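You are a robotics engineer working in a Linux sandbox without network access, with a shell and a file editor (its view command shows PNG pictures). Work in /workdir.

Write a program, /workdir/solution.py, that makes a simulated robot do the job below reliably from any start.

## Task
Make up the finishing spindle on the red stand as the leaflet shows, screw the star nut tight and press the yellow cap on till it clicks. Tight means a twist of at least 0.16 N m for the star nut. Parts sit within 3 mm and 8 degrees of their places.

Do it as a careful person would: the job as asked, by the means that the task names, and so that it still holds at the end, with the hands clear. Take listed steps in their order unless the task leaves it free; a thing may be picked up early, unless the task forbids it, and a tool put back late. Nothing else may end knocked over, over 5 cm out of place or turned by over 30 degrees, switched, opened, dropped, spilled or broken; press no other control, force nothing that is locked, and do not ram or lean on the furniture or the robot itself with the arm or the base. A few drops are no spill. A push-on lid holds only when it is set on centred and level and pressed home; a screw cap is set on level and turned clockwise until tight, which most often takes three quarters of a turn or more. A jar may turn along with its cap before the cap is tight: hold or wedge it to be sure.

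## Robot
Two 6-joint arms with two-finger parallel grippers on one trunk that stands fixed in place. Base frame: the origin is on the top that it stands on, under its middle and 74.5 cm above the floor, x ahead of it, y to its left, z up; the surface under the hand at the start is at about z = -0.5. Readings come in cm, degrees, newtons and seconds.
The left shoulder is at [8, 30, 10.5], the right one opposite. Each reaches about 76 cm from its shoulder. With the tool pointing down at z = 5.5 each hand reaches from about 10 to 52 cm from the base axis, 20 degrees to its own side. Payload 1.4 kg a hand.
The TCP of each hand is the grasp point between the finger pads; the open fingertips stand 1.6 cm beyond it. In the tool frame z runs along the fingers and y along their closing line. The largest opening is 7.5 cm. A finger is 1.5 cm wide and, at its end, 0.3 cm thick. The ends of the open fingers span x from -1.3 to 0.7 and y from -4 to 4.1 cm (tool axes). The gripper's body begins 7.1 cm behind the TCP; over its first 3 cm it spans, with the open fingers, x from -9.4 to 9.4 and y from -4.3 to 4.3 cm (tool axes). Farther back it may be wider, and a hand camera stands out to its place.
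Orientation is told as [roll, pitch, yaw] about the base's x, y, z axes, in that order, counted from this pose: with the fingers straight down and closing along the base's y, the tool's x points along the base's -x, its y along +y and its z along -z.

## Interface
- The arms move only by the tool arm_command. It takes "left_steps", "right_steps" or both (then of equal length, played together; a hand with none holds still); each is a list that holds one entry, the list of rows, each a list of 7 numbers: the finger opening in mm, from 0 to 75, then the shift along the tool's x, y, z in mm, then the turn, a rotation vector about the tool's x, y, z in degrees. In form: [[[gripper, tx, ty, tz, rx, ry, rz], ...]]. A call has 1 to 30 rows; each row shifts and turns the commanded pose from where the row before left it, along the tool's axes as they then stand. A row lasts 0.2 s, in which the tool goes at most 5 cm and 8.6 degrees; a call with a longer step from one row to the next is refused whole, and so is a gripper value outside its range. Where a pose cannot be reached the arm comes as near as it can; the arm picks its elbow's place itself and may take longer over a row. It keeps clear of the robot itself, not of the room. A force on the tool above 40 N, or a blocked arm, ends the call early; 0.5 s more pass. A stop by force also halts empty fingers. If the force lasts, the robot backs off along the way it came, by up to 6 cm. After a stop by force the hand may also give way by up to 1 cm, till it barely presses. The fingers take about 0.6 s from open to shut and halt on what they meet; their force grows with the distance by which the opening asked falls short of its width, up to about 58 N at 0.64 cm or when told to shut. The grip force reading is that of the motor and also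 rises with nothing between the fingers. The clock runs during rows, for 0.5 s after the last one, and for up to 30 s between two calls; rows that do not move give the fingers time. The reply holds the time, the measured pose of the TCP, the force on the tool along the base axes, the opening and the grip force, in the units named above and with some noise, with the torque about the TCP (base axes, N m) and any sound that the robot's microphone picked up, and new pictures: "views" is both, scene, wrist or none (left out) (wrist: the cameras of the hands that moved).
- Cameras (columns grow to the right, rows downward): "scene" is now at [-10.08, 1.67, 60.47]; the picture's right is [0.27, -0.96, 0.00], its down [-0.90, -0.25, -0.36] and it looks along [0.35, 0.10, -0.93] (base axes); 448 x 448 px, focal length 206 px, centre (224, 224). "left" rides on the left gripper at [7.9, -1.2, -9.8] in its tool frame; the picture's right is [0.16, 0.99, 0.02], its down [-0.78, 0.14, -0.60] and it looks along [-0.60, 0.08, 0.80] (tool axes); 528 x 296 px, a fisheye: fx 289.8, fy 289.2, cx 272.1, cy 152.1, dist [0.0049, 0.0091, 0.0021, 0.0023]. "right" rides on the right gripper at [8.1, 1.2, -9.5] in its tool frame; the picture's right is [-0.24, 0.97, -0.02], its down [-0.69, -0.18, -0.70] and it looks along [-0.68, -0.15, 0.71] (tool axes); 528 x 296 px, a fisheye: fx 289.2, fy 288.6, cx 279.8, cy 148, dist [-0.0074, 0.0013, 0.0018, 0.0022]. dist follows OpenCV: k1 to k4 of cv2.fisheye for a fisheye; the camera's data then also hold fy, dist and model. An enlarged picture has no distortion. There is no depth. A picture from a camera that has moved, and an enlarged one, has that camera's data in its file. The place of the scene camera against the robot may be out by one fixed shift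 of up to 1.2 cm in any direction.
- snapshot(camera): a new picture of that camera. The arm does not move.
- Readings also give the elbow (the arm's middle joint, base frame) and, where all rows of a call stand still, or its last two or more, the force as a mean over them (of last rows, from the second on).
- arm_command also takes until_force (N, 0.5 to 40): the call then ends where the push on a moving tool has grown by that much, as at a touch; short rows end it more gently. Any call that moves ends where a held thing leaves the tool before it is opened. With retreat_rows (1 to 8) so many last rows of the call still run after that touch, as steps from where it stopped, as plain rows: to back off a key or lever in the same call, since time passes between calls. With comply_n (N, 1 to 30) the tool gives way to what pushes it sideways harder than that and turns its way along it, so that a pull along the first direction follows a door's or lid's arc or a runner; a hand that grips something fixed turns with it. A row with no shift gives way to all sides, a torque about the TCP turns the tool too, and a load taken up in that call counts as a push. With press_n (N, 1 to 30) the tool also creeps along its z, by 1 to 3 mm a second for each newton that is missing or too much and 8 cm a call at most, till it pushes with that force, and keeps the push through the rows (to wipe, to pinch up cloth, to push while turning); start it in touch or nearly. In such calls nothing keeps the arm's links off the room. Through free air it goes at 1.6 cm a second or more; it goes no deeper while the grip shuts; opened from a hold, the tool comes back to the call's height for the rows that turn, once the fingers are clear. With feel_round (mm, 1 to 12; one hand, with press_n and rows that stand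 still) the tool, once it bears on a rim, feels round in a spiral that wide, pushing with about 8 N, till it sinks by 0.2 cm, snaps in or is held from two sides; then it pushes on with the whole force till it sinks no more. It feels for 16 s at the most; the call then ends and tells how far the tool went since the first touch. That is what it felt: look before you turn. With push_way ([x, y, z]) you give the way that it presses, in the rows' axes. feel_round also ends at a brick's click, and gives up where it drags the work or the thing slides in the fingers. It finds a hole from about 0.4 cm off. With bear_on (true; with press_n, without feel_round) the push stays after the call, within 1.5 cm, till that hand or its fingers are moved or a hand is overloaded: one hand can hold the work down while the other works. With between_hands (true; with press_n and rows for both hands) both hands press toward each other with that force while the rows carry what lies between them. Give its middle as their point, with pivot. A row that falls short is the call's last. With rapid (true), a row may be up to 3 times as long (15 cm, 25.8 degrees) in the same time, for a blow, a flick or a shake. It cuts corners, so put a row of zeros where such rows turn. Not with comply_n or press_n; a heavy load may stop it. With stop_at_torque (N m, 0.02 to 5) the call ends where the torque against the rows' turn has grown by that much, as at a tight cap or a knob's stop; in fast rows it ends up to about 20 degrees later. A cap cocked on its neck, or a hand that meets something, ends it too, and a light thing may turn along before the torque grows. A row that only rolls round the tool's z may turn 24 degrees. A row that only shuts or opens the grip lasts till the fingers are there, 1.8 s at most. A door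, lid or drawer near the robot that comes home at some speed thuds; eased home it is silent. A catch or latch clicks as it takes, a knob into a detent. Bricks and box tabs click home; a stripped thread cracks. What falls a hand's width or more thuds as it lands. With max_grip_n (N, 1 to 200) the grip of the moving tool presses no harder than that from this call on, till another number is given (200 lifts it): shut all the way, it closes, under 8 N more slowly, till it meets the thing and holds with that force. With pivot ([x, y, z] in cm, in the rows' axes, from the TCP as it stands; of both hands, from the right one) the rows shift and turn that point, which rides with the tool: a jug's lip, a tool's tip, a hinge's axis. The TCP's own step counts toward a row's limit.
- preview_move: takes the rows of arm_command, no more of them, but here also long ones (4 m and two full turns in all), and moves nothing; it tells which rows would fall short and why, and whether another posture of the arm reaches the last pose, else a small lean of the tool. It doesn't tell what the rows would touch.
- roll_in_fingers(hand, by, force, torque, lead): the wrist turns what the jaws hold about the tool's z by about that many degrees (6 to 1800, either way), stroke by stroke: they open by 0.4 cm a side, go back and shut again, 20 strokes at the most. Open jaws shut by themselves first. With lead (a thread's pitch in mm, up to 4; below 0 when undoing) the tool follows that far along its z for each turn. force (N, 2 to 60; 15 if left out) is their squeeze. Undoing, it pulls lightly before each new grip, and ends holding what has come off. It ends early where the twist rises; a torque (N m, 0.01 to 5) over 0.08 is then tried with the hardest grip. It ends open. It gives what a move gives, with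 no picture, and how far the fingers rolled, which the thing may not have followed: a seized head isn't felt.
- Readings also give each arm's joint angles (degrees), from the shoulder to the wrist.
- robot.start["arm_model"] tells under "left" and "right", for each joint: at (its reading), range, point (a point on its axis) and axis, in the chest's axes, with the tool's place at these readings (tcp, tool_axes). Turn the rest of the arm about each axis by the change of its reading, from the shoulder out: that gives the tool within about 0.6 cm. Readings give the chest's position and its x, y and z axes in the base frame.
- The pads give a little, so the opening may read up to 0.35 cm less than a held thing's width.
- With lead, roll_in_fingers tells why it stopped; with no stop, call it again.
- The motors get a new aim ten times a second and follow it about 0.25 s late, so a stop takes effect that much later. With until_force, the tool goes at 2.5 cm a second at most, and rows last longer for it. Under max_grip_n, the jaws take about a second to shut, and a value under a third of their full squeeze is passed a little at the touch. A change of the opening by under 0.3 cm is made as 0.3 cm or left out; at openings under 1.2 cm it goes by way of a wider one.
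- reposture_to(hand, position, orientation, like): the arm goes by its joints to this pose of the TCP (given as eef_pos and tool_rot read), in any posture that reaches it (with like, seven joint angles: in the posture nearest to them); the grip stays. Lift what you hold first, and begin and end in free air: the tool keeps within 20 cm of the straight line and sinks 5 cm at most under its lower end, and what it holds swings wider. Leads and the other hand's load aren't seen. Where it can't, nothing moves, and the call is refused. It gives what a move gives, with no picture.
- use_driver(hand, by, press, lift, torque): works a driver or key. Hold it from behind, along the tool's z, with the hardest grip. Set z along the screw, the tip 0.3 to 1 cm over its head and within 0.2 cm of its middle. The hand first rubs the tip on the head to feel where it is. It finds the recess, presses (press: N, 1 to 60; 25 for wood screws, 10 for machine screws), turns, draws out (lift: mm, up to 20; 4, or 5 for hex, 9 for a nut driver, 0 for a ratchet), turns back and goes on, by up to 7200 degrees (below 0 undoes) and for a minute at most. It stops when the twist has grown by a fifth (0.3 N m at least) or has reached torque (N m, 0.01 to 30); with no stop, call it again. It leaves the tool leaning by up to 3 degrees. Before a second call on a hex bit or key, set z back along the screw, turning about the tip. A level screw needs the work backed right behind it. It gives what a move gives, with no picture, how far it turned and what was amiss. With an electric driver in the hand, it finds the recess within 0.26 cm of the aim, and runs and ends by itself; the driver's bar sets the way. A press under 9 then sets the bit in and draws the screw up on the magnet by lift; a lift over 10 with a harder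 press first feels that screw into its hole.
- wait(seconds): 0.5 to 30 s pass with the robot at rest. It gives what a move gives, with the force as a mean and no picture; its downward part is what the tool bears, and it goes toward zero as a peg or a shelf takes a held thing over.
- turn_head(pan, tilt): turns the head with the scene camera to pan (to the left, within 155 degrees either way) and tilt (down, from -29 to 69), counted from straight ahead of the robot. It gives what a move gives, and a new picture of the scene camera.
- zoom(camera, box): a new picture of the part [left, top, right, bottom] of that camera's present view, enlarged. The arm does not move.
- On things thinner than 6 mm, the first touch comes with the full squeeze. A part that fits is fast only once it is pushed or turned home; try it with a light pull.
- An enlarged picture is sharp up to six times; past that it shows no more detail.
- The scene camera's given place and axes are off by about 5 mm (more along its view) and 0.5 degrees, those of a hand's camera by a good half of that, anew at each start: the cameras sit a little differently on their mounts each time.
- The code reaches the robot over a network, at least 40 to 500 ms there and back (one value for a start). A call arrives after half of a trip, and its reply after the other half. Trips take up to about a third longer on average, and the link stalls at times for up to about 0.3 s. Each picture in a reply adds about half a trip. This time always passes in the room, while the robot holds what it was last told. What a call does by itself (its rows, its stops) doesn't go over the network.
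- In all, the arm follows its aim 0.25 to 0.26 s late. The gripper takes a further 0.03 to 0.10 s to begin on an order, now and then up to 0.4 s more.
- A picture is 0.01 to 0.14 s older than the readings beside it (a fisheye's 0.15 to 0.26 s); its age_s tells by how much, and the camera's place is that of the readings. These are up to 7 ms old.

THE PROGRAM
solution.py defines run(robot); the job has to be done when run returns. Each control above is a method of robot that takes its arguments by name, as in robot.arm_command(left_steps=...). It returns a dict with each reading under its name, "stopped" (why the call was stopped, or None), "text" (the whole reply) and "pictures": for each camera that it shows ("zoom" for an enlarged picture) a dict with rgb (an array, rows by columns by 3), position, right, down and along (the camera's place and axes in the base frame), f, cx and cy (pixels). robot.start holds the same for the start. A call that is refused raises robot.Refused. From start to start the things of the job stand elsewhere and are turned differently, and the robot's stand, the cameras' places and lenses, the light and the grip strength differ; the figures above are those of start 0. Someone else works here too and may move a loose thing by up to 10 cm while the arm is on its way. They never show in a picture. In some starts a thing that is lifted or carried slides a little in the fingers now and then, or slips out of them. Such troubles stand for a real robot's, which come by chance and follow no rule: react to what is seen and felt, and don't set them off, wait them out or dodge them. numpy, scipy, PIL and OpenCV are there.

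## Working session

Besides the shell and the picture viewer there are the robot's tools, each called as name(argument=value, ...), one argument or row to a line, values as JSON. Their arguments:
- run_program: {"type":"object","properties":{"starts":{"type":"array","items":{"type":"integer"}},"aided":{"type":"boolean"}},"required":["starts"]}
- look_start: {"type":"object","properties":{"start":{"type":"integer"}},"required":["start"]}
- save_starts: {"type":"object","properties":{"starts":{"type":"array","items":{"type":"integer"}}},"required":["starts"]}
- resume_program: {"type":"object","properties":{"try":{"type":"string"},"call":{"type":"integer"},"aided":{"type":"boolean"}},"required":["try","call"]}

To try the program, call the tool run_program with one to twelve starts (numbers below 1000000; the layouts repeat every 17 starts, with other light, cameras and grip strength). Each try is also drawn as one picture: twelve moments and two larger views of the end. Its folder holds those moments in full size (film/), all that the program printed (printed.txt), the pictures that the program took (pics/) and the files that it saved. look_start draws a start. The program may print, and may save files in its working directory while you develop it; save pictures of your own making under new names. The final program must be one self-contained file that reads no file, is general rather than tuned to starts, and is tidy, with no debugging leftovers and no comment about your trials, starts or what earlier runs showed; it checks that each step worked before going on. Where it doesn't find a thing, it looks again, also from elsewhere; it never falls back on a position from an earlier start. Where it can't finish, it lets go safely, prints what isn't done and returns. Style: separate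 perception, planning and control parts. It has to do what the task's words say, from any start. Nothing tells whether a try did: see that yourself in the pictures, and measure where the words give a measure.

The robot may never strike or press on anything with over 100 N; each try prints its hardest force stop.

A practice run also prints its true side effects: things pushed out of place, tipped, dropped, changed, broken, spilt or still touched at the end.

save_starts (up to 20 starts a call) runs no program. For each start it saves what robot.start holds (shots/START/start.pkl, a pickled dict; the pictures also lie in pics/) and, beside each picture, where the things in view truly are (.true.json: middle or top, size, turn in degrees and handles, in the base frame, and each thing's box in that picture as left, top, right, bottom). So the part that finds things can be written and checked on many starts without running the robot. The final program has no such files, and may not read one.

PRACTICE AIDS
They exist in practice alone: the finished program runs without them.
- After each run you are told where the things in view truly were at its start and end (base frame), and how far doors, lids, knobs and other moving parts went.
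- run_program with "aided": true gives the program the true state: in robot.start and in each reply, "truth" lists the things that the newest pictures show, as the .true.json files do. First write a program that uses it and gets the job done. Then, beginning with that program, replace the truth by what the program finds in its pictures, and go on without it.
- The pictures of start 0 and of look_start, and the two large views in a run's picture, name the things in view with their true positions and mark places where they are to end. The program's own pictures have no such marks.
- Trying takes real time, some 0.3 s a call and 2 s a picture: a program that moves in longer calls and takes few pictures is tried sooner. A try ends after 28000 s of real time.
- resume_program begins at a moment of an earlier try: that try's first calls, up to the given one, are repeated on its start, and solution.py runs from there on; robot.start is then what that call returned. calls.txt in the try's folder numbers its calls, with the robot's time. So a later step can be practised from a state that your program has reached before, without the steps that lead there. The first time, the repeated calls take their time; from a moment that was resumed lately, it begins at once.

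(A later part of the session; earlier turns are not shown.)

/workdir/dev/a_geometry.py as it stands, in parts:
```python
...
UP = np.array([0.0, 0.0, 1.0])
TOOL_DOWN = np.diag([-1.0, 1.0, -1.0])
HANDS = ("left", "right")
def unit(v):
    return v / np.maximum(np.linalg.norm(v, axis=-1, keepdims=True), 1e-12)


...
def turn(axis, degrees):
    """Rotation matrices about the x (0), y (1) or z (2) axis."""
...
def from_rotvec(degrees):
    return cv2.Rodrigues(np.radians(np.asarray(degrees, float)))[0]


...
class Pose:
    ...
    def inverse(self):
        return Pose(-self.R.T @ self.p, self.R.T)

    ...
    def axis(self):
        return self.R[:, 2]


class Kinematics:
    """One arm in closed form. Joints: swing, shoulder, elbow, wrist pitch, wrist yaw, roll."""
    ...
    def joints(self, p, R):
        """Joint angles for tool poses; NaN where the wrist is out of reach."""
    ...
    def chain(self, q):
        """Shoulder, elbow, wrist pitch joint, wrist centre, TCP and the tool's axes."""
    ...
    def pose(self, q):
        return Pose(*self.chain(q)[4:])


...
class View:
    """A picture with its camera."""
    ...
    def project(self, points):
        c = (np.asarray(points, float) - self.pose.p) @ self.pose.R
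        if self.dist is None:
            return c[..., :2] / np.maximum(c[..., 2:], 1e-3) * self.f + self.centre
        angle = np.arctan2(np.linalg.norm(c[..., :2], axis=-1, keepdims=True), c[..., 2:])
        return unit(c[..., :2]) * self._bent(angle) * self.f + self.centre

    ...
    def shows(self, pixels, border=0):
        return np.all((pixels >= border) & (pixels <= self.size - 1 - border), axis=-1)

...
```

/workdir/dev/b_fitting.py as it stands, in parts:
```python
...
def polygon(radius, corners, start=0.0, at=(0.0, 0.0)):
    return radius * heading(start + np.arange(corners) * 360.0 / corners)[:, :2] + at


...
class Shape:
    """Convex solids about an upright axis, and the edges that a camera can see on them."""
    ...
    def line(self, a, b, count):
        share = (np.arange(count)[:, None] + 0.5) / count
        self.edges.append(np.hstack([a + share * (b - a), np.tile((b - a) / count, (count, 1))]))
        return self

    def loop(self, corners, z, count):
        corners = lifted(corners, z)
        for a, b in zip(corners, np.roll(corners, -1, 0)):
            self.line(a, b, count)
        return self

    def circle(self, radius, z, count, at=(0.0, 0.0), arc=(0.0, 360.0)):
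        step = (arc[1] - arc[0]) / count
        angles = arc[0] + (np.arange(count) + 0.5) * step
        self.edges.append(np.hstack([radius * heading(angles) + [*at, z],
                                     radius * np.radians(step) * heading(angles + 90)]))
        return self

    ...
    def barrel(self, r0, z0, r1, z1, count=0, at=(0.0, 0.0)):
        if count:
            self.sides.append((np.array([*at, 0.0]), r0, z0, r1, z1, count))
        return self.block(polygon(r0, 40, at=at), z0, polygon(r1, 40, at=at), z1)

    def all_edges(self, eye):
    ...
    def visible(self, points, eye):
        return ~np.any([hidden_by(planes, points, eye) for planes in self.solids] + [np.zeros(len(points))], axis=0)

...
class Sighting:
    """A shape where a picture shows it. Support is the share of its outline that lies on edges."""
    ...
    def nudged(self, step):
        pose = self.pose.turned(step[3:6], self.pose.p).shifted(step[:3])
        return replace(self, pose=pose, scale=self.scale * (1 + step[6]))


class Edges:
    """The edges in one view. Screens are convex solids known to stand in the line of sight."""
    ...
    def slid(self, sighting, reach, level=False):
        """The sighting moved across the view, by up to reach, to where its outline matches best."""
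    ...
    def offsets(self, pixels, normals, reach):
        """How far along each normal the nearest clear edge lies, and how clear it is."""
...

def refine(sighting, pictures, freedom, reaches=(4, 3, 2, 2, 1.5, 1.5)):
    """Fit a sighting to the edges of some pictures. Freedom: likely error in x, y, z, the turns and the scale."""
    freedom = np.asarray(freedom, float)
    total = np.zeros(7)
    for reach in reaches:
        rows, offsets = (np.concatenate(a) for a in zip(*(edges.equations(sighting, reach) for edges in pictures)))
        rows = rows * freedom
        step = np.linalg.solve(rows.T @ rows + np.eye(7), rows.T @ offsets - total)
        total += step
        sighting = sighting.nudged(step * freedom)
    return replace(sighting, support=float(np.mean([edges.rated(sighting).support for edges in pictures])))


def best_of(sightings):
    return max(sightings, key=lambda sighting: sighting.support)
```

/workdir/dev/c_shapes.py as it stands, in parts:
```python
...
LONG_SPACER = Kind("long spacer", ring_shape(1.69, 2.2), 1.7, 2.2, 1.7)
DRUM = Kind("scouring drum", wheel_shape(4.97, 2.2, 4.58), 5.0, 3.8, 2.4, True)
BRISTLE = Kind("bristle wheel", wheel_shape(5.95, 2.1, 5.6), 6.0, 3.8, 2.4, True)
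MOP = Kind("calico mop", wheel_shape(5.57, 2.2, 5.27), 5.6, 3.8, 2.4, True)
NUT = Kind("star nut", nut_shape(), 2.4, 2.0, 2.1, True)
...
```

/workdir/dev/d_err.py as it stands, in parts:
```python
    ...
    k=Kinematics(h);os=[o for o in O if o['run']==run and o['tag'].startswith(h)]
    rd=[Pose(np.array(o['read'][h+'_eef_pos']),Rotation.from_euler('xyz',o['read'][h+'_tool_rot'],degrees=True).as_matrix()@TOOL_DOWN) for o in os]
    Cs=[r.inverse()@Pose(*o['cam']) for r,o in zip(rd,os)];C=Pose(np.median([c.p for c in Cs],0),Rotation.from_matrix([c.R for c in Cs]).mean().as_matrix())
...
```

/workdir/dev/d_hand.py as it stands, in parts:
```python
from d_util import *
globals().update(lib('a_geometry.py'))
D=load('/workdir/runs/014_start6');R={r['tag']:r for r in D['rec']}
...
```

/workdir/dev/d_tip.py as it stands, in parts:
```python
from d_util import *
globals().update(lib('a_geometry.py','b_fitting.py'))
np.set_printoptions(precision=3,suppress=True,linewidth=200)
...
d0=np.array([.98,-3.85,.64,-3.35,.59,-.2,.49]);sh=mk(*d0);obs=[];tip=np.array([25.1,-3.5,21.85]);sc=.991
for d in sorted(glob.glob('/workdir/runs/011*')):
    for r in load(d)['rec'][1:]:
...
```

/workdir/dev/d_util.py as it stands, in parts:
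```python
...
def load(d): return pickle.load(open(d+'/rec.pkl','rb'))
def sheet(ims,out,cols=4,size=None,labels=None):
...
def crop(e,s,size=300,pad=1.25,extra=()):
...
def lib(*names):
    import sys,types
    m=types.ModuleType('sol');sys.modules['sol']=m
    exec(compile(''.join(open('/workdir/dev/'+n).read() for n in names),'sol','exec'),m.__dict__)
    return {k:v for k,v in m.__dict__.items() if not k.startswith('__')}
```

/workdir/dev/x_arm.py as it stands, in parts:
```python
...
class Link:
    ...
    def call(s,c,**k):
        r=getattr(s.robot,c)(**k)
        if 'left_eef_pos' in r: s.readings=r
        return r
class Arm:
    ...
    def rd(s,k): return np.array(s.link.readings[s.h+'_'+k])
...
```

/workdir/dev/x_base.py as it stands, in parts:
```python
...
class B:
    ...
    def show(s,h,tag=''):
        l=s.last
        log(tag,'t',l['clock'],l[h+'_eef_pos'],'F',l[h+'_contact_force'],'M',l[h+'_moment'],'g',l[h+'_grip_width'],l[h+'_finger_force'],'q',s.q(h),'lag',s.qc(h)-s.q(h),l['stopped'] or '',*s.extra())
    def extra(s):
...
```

View /workdir/pics/a.png

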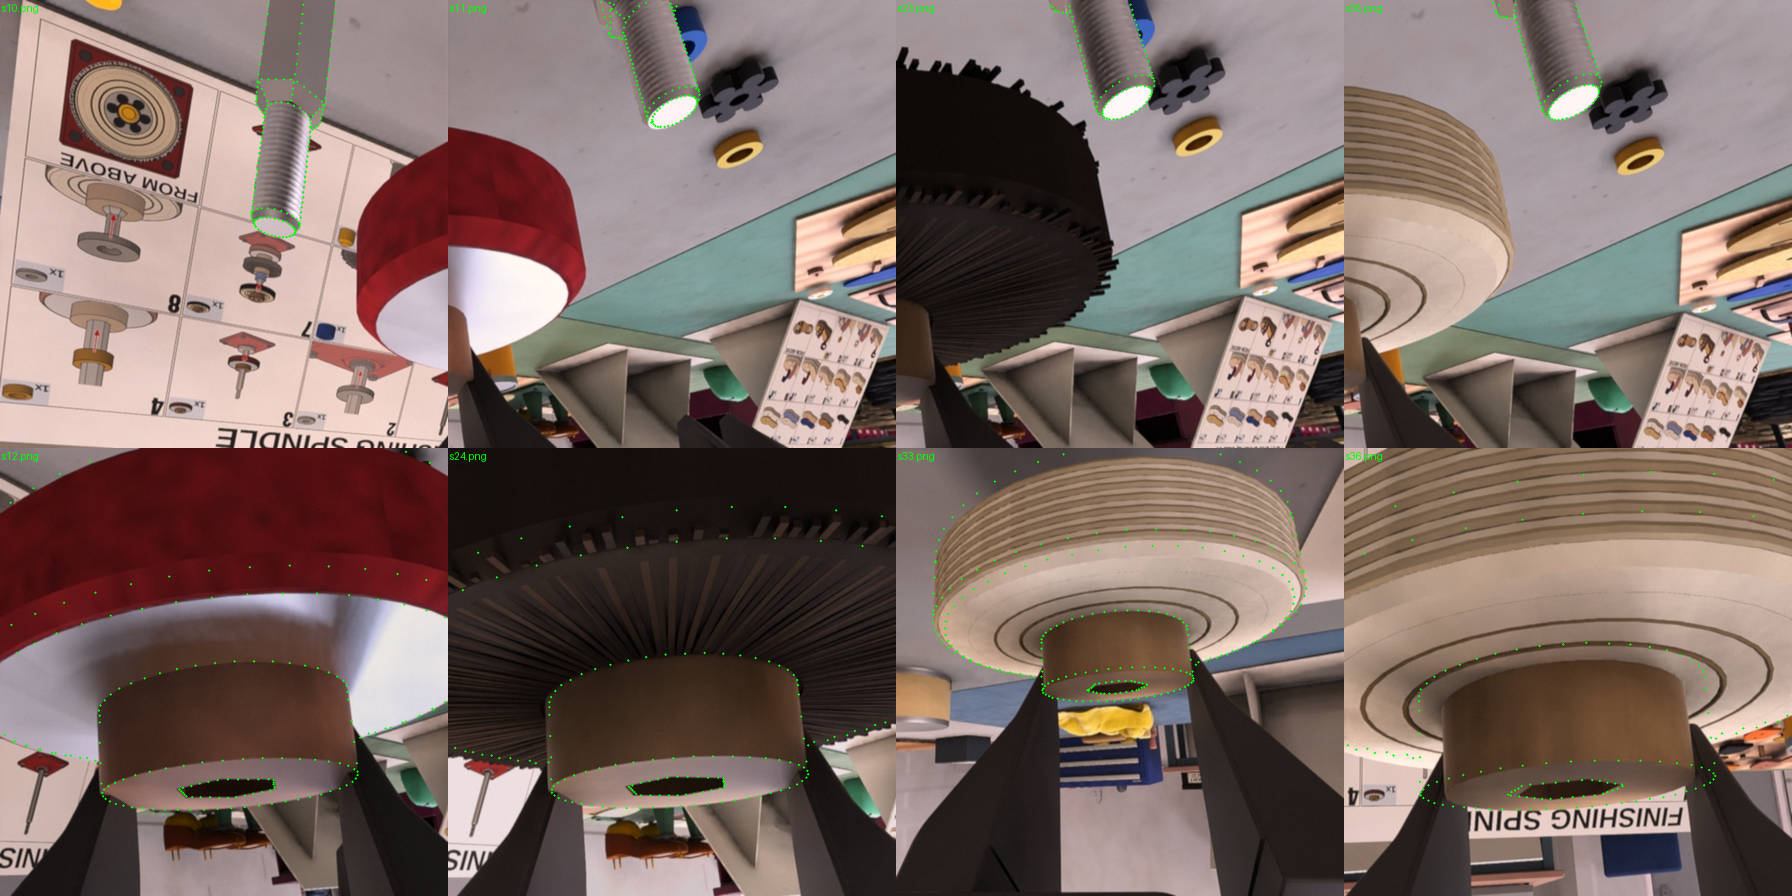

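```bash
cd /workdir/dev && cat > d_dims2.py <<'E'
from d_util import *
globals().update(lib('a_geometry.py','b_fitting.py','c_shapes.py'))
np.set_printoptions(precision=3,suppress=True,linewidth=200)
def wheel(R,z0,z1,R2,h,Rh,hexr,H,rb):
    return Shape().barrel(R,z0,R,z1,8).barrel(R,z1,R2,h).circle(R,z0,96).circle(R,z1,96).circle(R2,h,96).barrel(Rh,h,Rh,H,8).circle(Rh,H,64).circle(Rh,rb,64).loop(polygon(hexr,6),H,6)
D=load('/workdir/runs/013_start6');R={}
for r in D['rec']:R.setdefault(r['tag'],r)
G={'scouring drum':([4.97,.3,1.9,4.58,2.2,2.39,1.005,3.8,2.2],[([9.94,16.56,.79],[.17,-3.93],-29.9),([9.81,16.34,.77],[0,-3.67],-29.4),([9.42,15.82,6.11],[.16,-2.07],-33)]),
'bristle wheel':([5.8,.2,1.9,5.5,2.1,2.39,1.005,3.8,2.1],[([43.95,-55.47,.26],[-2.68,2.94],89.2),([43.83,-55.39,.25],[-2.14,3.1],89.2),([42.59,-54.35,4.42],[1.8,1.83],86.5)]),
'calico mop':([5.57,.3,1.9,5.27,2.2,2.39,1.005,3.8,2.2],[([48.85,-33.03,.04],[-2.9,.58],-149),([48.8,-32.87,.05],[-3.15,.7],-148.8),([47.2,-32.55,4.8],[-1.57,.74],-149.9)])}
ims=[]
for name,(d0,ps) in G.items():
    d0=np.array(d0);sh=wheel(*d0);mk=wheel
    obs=[[Edges(View(R[t+' '+name]['pic'])),Sighting(sh,Pose(np.array(p),from_rotvec([-a[1],a[0],0])@turn(2,y)),.99)] for t,(p,a,y) in zip(('hover','near','held'),ps)]
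    for it in range(14):
        sh=mk(*d0);shs=[mk(*(d0+.01*v)) for v in np.eye(len(d0))];H=np.eye(len(d0))*10.;H[5,5]=1e9;H[7,7]=1e9;g=np.zeros(len(d0));reach=6 if it<5 else 4 if it<9 else 2
        for o in obs:
            e,s=o;s=refine(replace(s,shape=sh),[e],[1,1,1,3,3,3,0],(reach,reach));o[1]=s
            eye=s.pose.inverse()(e.view.pose.p)/s.scale;E=sh.all_edges(eye);vis=sh.visible(E[:,:3],eye)
            px=e.view.project(s.pose(E[vis,:3]*s.scale));n=unit((e.view.project(s.pose((E[vis,:3]+E[vis,3:]*.01)*s.scale))-px)[:,::-1]*[1,-1])
            off,cl=e.offsets(px,n,reach);w=cl/np.sqrt(1+(off/(reach*.35))**2)*e.view.shows(px,3)
            J=np.stack([((e.view.project(s.pose(x.all_edges(eye)[vis,:3]*s.scale))-px)*n).sum(1)/.01 for x in shs],1)*w[:,None]
            N=np.stack([((e.view.project(s.nudged(.01*u).pose(E[vis,:3]*s.scale))-px)*n).sum(1)/.01 for u in np.eye(7)[:6]],1)*w[:,None]
            J=J-N@np.linalg.lstsq(N,J,rcond=None)[0];H+=J.T@J;g+=J.T@(off*w)
        d0=(d0+np.linalg.solve(H,g)).round(4)
    print(name,d0,[round(o[1].support,2) for o in obs],[np.degrees(o[1].pose.axis[:2]) for o in obs])
    ims+=[crop(*obs[i],560,1.08) for i in (0,2)]
sheet(ims[::2]+ims[1::2],'a.png',3)
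E
python d_dims2.py
```

```text
scouring drum [4.994 0.287 1.9   4.605 2.234 2.39  1.011 3.8   2.235] [0.87, 0.85, 0.8] [array([ 0.139, -4.072]), array([-0.019, -3.835]), array([ 0.208, -1.595])]
bristle wheel [5.943 0.311 1.887 5.721 2.23  2.39  1.011 3.8   2.128] [0.58, 0.58, 0.48] [array([-1.839,  2.133]), array([-1.856,  2.563]), array([1.185, 0.632])]
calico mop [5.649 0.289 1.853 5.298 2.207 2.39  1.012 3.8   2.112] [0.81, 0.74, 0.71] [array([-3.001,  0.552]), array([-3.119,  0.702]), array([-0.174,  0.557])]
```

View /workdir/pics/a.png

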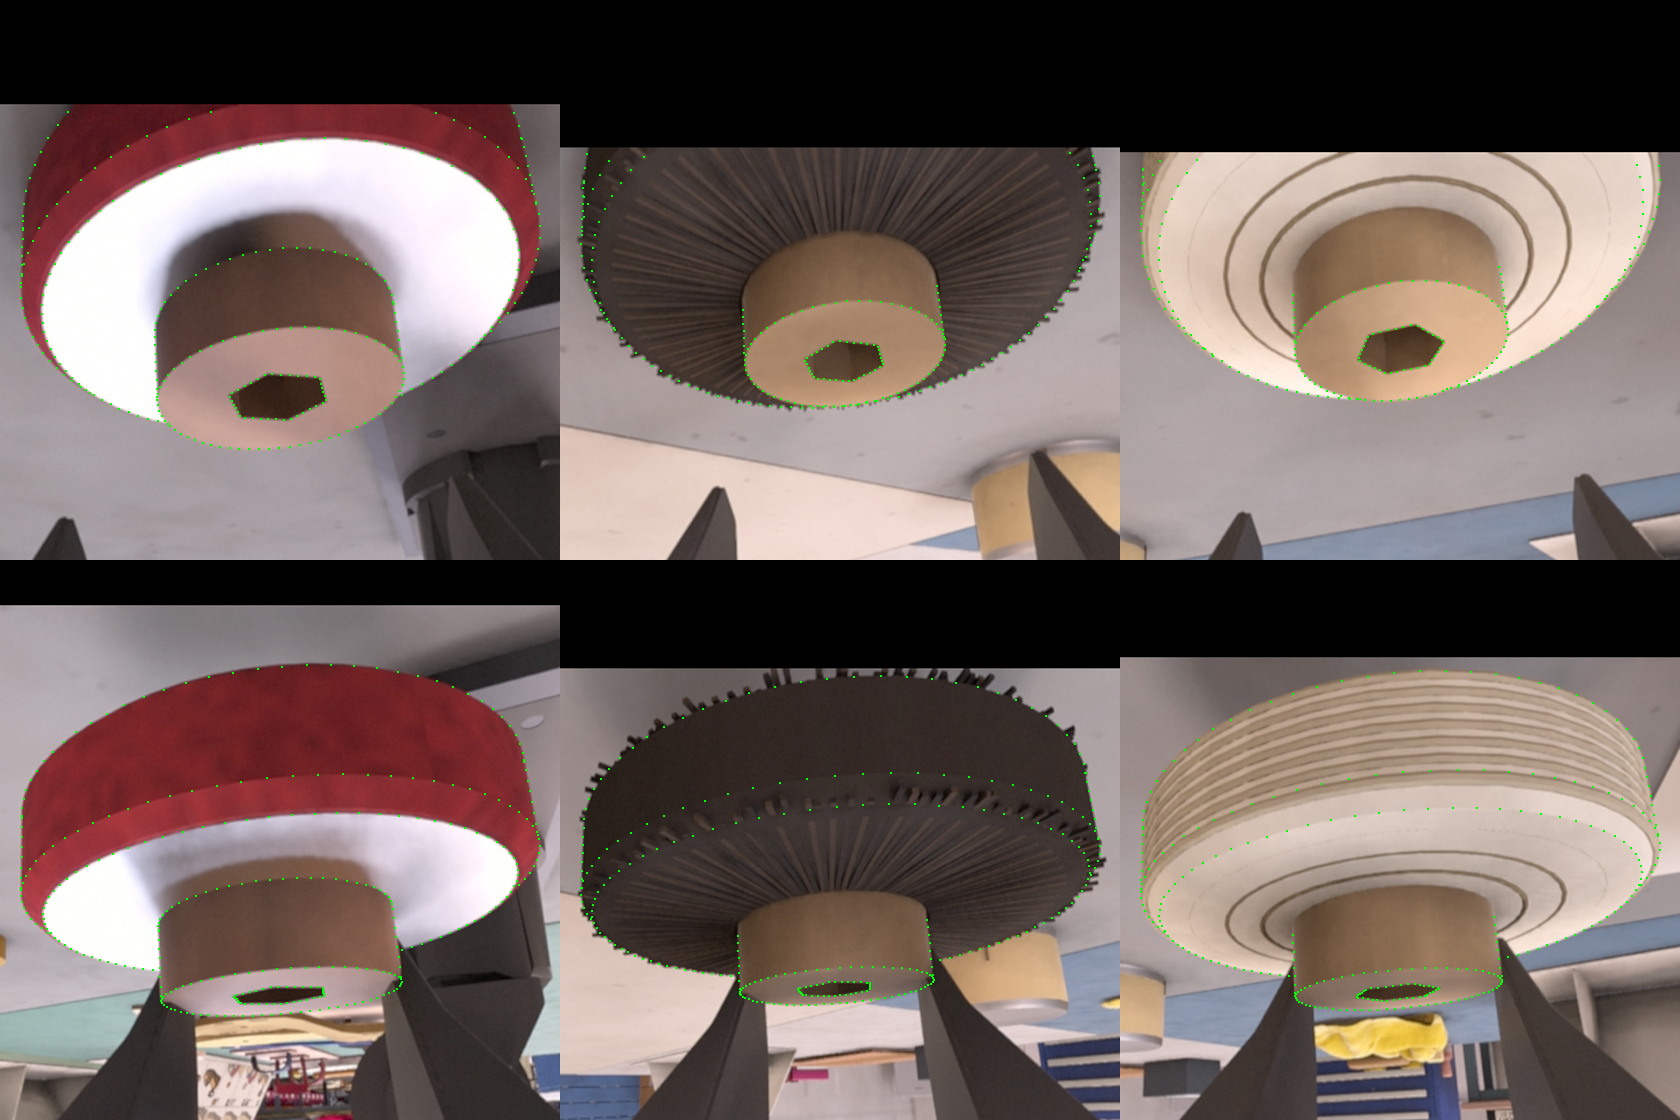

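```bash
cd /workdir/dev && cat > d_finger.py <<'E'
from d_util import *
globals().update(lib('a_geometry.py','b_fitting.py','c_shapes.py'))
np.set_printoptions(precision=2,suppress=True,linewidth=200)
def mk(d,g):
    P=d.reshape(-1,3);s=Shape()
    for sg in (-1,1):
        Q=(P+[0,g/2,0])*[1,sg,1]
        for a,b,n in zip(Q,Q[1:],(14,10,10,4,8,14)): s.line(a,b,n)
    return s
d0=np.array([[.6,2.0,-4.2],[.6,.75,-1.3],[.6,.42,0],[.55,.2,1.55],[.5,0,1.6],[-.65,0,1.55],[-3.3,.1,-1.1]]).ravel();dp=d0.copy()
def toolview(pic,rd,h):
    v=View(pic);T=Pose(np.array(rd[h+'_eef_pos']),Rotation.from_euler('xyz',rd[h+'_tool_rot'],degrees=True).as_matrix()@TOOL_DOWN);v.pose=T.inverse()@v.pose;return v
obs=[]
for f in sorted(glob.glob('/workdir/shots/*/start.pkl')):
    D=pickle.load(open(f,'rb'))
    for h in HANDS: obs.append([Edges(toolview(D['pictures'][h],D,h),blur=.8),D[h+'_grip_width'],f.split('/')[-2]+h])
for d in sorted(glob.glob('/workdir/runs/011*')):
    for r in load(d)['rec']:
        if 'fingers' in r['tag']:
            h=r['tag'].split()[0];g=r['read'][h+'_grip_width']
            if g>1: obs.append([Edges(toolview(r['pic'],r['read'],h)),g,d[-2:]+h+str(g)])
for o in obs:
    e,g,_=o;ray=unit(-e.view.pose.p)
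    o.append(best_of([refine(e.slid(Sighting(mk(d0,g),Pose(ray*k),1),.6),[e],[.3,.3,.3,0,0,0,0]) for k in (-.5,0,.5)]))
for it in range(12):
    H=np.eye(len(d0))/.1**2;gr=H@(dp-d0);reach=3 if it<6 else 2
    for o in obs:
        e,g,_,s=o;sh=mk(d0,g);shs=[mk(d0+.01*v,g) for v in np.eye(len(d0))];s=refine(replace(s,shape=sh),[e],[.3,.3,.3,0,0,0,0],(4,3,reach,reach));o[3]=s
        if s.support<.45:continue
        E=sh.all_edges(None);px=e.view.project(s.pose(E[:,:3]));n=unit((e.view.project(s.pose((E[:,:3]+E[:,3:]*.01)))-px)[:,::-1]*[1,-1])
        off,cl=e.offsets(px,n,reach);w=cl/np.sqrt(1+(off/(reach*.35))**2)*e.view.shows(px,3)*.5
        J=np.stack([((e.view.project(s.pose(x.all_edges(None)[:,:3]))-px)*n).sum(1)/.01 for x in shs],1)*w[:,None]
        N=np.stack([((e.view.project(s.nudged(.01*u).pose(E[:,:3]))-px)*n).sum(1)/.01 for u in np.eye(7)[:3]],1)*w[:,None]
        sg=.2 if o[2][-1]=='t' else .4
        J=np.vstack([J,np.zeros((3,len(d0)))]);N=np.vstack([N,np.eye(3)/sg]);r=np.r_[off*w,-s.pose.p/sg]
        J=J-N@np.linalg.lstsq(N,J,rcond=None)[0];H+=J.T@J;gr+=J.T@r
    d0=d0+np.linalg.solve(H,gr)
print(d0.reshape(-1,3));S=np.array([o[3].pose.p for o in obs if o[3].support>.45]);print(S.mean(0),S.std(0),abs(S).max(0),np.percentile([o[3].support for o in obs],[0,5,25,50,100]))
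for o in obs[-18:-6]+[o for o in obs if o[2] in('15left','15right','6right','6left')]:print(o[2],o[3].pose.p,round(o[3].support,2))
C=np.array([np.r_[o[0].view.pose.p,o[0].view.pose.axis,o[0].view.f[0]] for o in obs[:-18]])
for k in (0,1):print(C[k::2].min(0),C[k::2].max(0))
sheet([crop(o[0],o[3],450,1.1) for o in [obs[i] for i in (2,5,9,20,-1,-5,-9,-10)]],'a.png',4)
E
python d_finger.py
```

```text
[[ 0.59  2.03 -4.19]
 [ 0.59  0.77 -1.2 ]
 [ 0.58  0.56  0.02]
 [ 0.59  0.28  1.55]
 [ 0.52  0.02  1.58]
 [-0.59 -0.    1.47]
 [-3.1   0.09 -1.28]]
[ 0.02 -0.04 -0.02] [0.26 0.16 0.29] [0.72 0.44 0.7 ] [0.52 0.74 0.79 0.85 0.92]
15left7.49 [-0.16 -0.03  0.4 ] 0.8
15left4.48 [-0.16 -0.04  0.4 ] 0.75
15left2.01 [-0.37 -0.    0.7 ] 0.52
15right7.49 [-0.18 -0.18 -0.09] 0.79
15right4.48 [-0.12 -0.18 -0.11] 0.74
15right2.01 [-0.2  -0.23 -0.01] 0.75
32left7.49 [ 0.35  0.2  -0.51] 0.79
32left4.51 [ 0.31  0.21 -0.44] 0.78
32left1.99 [ 0.46  0.14 -0.69] 0.52
32right7.49 [0.23 0.   0.01] 0.79
32right4.51 [ 0.25 -0.04  0.04] 0.75
32right1.99 [ 0.29 -0.03 -0.02] 0.75
15left [-0.21 -0.01  0.38] 0.79
15right [-0.08 -0.16 -0.07] 0.91
6left [-0.23  0.23  0.3 ] 0.91
6right [ 0.17  0.27 -0.28] 0.78
[  7.5   -2.29  -9.97  -0.7    0.07   0.7  258.8 ] [  8.86  -1.06  -9.42  -0.58   0.19   0.8  293.8 ]
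[  7.52   1.02 -10.04  -0.7   -0.19   0.7  257.5 ] [  8.89   2.21  -9.42  -0.57  -0.07   0.8  300.  ]
```

View /workdir/pics/a.png

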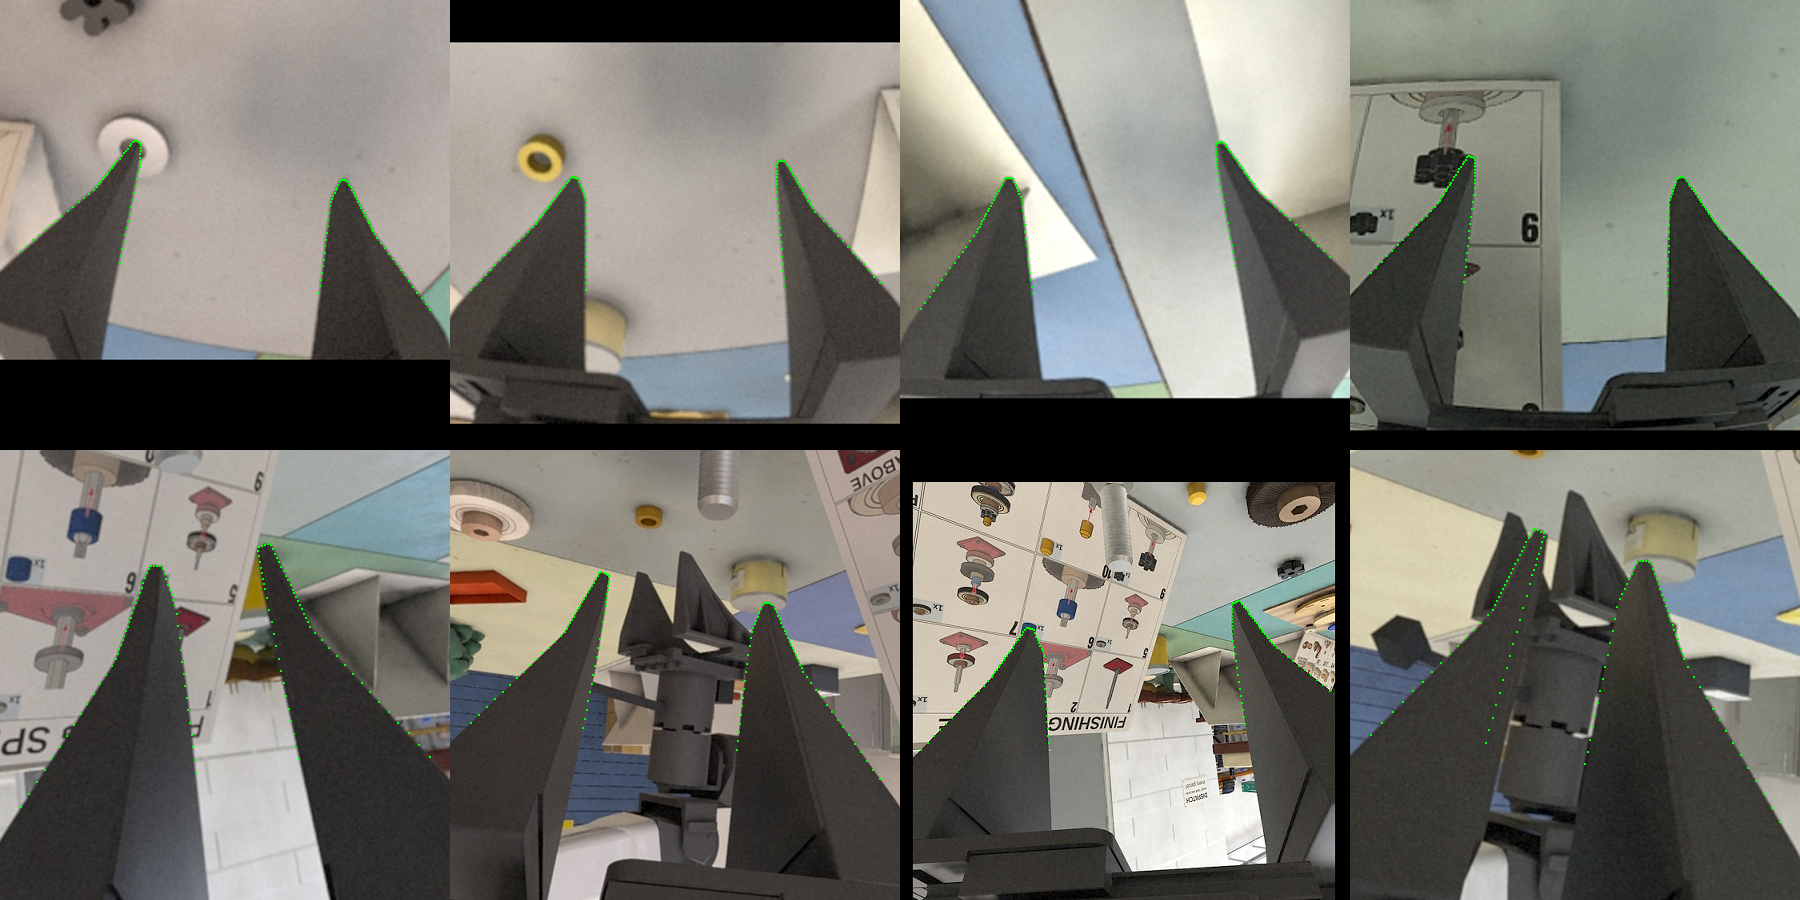

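```bash
cd /workdir/runs/013_start6 && grep -o "right hand out.*" log.txt; cd /workdir/dev; cat > d_arm.py <<'E'
from d_util import *
globals().update(lib('a_geometry.py'))
ims=[]
for d,i in (('/workdir/runs/008_start0',0),('/workdir/runs/008_start6',0)):
    D=load(d);r=[r for r in D['rec'] if r['tag'] in('start',)][0] if d[-1]=='0' else [r for r in D['rec'] if r['tag']=='head'][-1]
    v=View(r['pic']);k=2.6;im=cv2.resize(v.rgb,None,fx=k,fy=k,interpolation=cv2.INTER_CUBIC);im=(255*(im/255.)**.6).astype(np.uint8)
    def ball(p,rad,col=(0,255,0)):
        ray=unit(p-v.pose.p);a=unit(np.cross(ray,[1,.1,0]));b=np.cross(ray,a);t=np.linspace(0,6.283,30)[:,None]
        cv2.polylines(im,[((v.project(p+rad*(a*np.cos(t)+b*np.sin(t)))+.5)*k).astype(np.int32)],True,col,1)
    for h in HANDS:
        K=Kinematics(h);rd=r['read'];q=K.joints(np.array(rd[h+'_eef_pos']),Rotation.from_euler('xyz',rd[h+'_tool_rot'],degrees=True).as_matrix()@TOOL_DOWN)
        s,e,kn,w,t,R=K.chain(q)
        for p,rad in ((K.base+3*UP,4.5),(s,5.5),((s+e)/2,4),(e,5.5),((e+kn)/2,4.5),(kn,4.5),(w,4)):ball(p,rad)
    for z in (0,15,30,45):ball(np.array([-16*z/61,0,z]),2.5,(255,0,0))
    ims.append(im[:900,100:1050])
sheet(ims,'a.png',2)
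E
python d_arm.py
```

```text
right hand out of reach, approached as far as the arm can: row 2 (row 2: the arm would meet the robot's body; short by 0.3 cm and 0.0 degrees)
```

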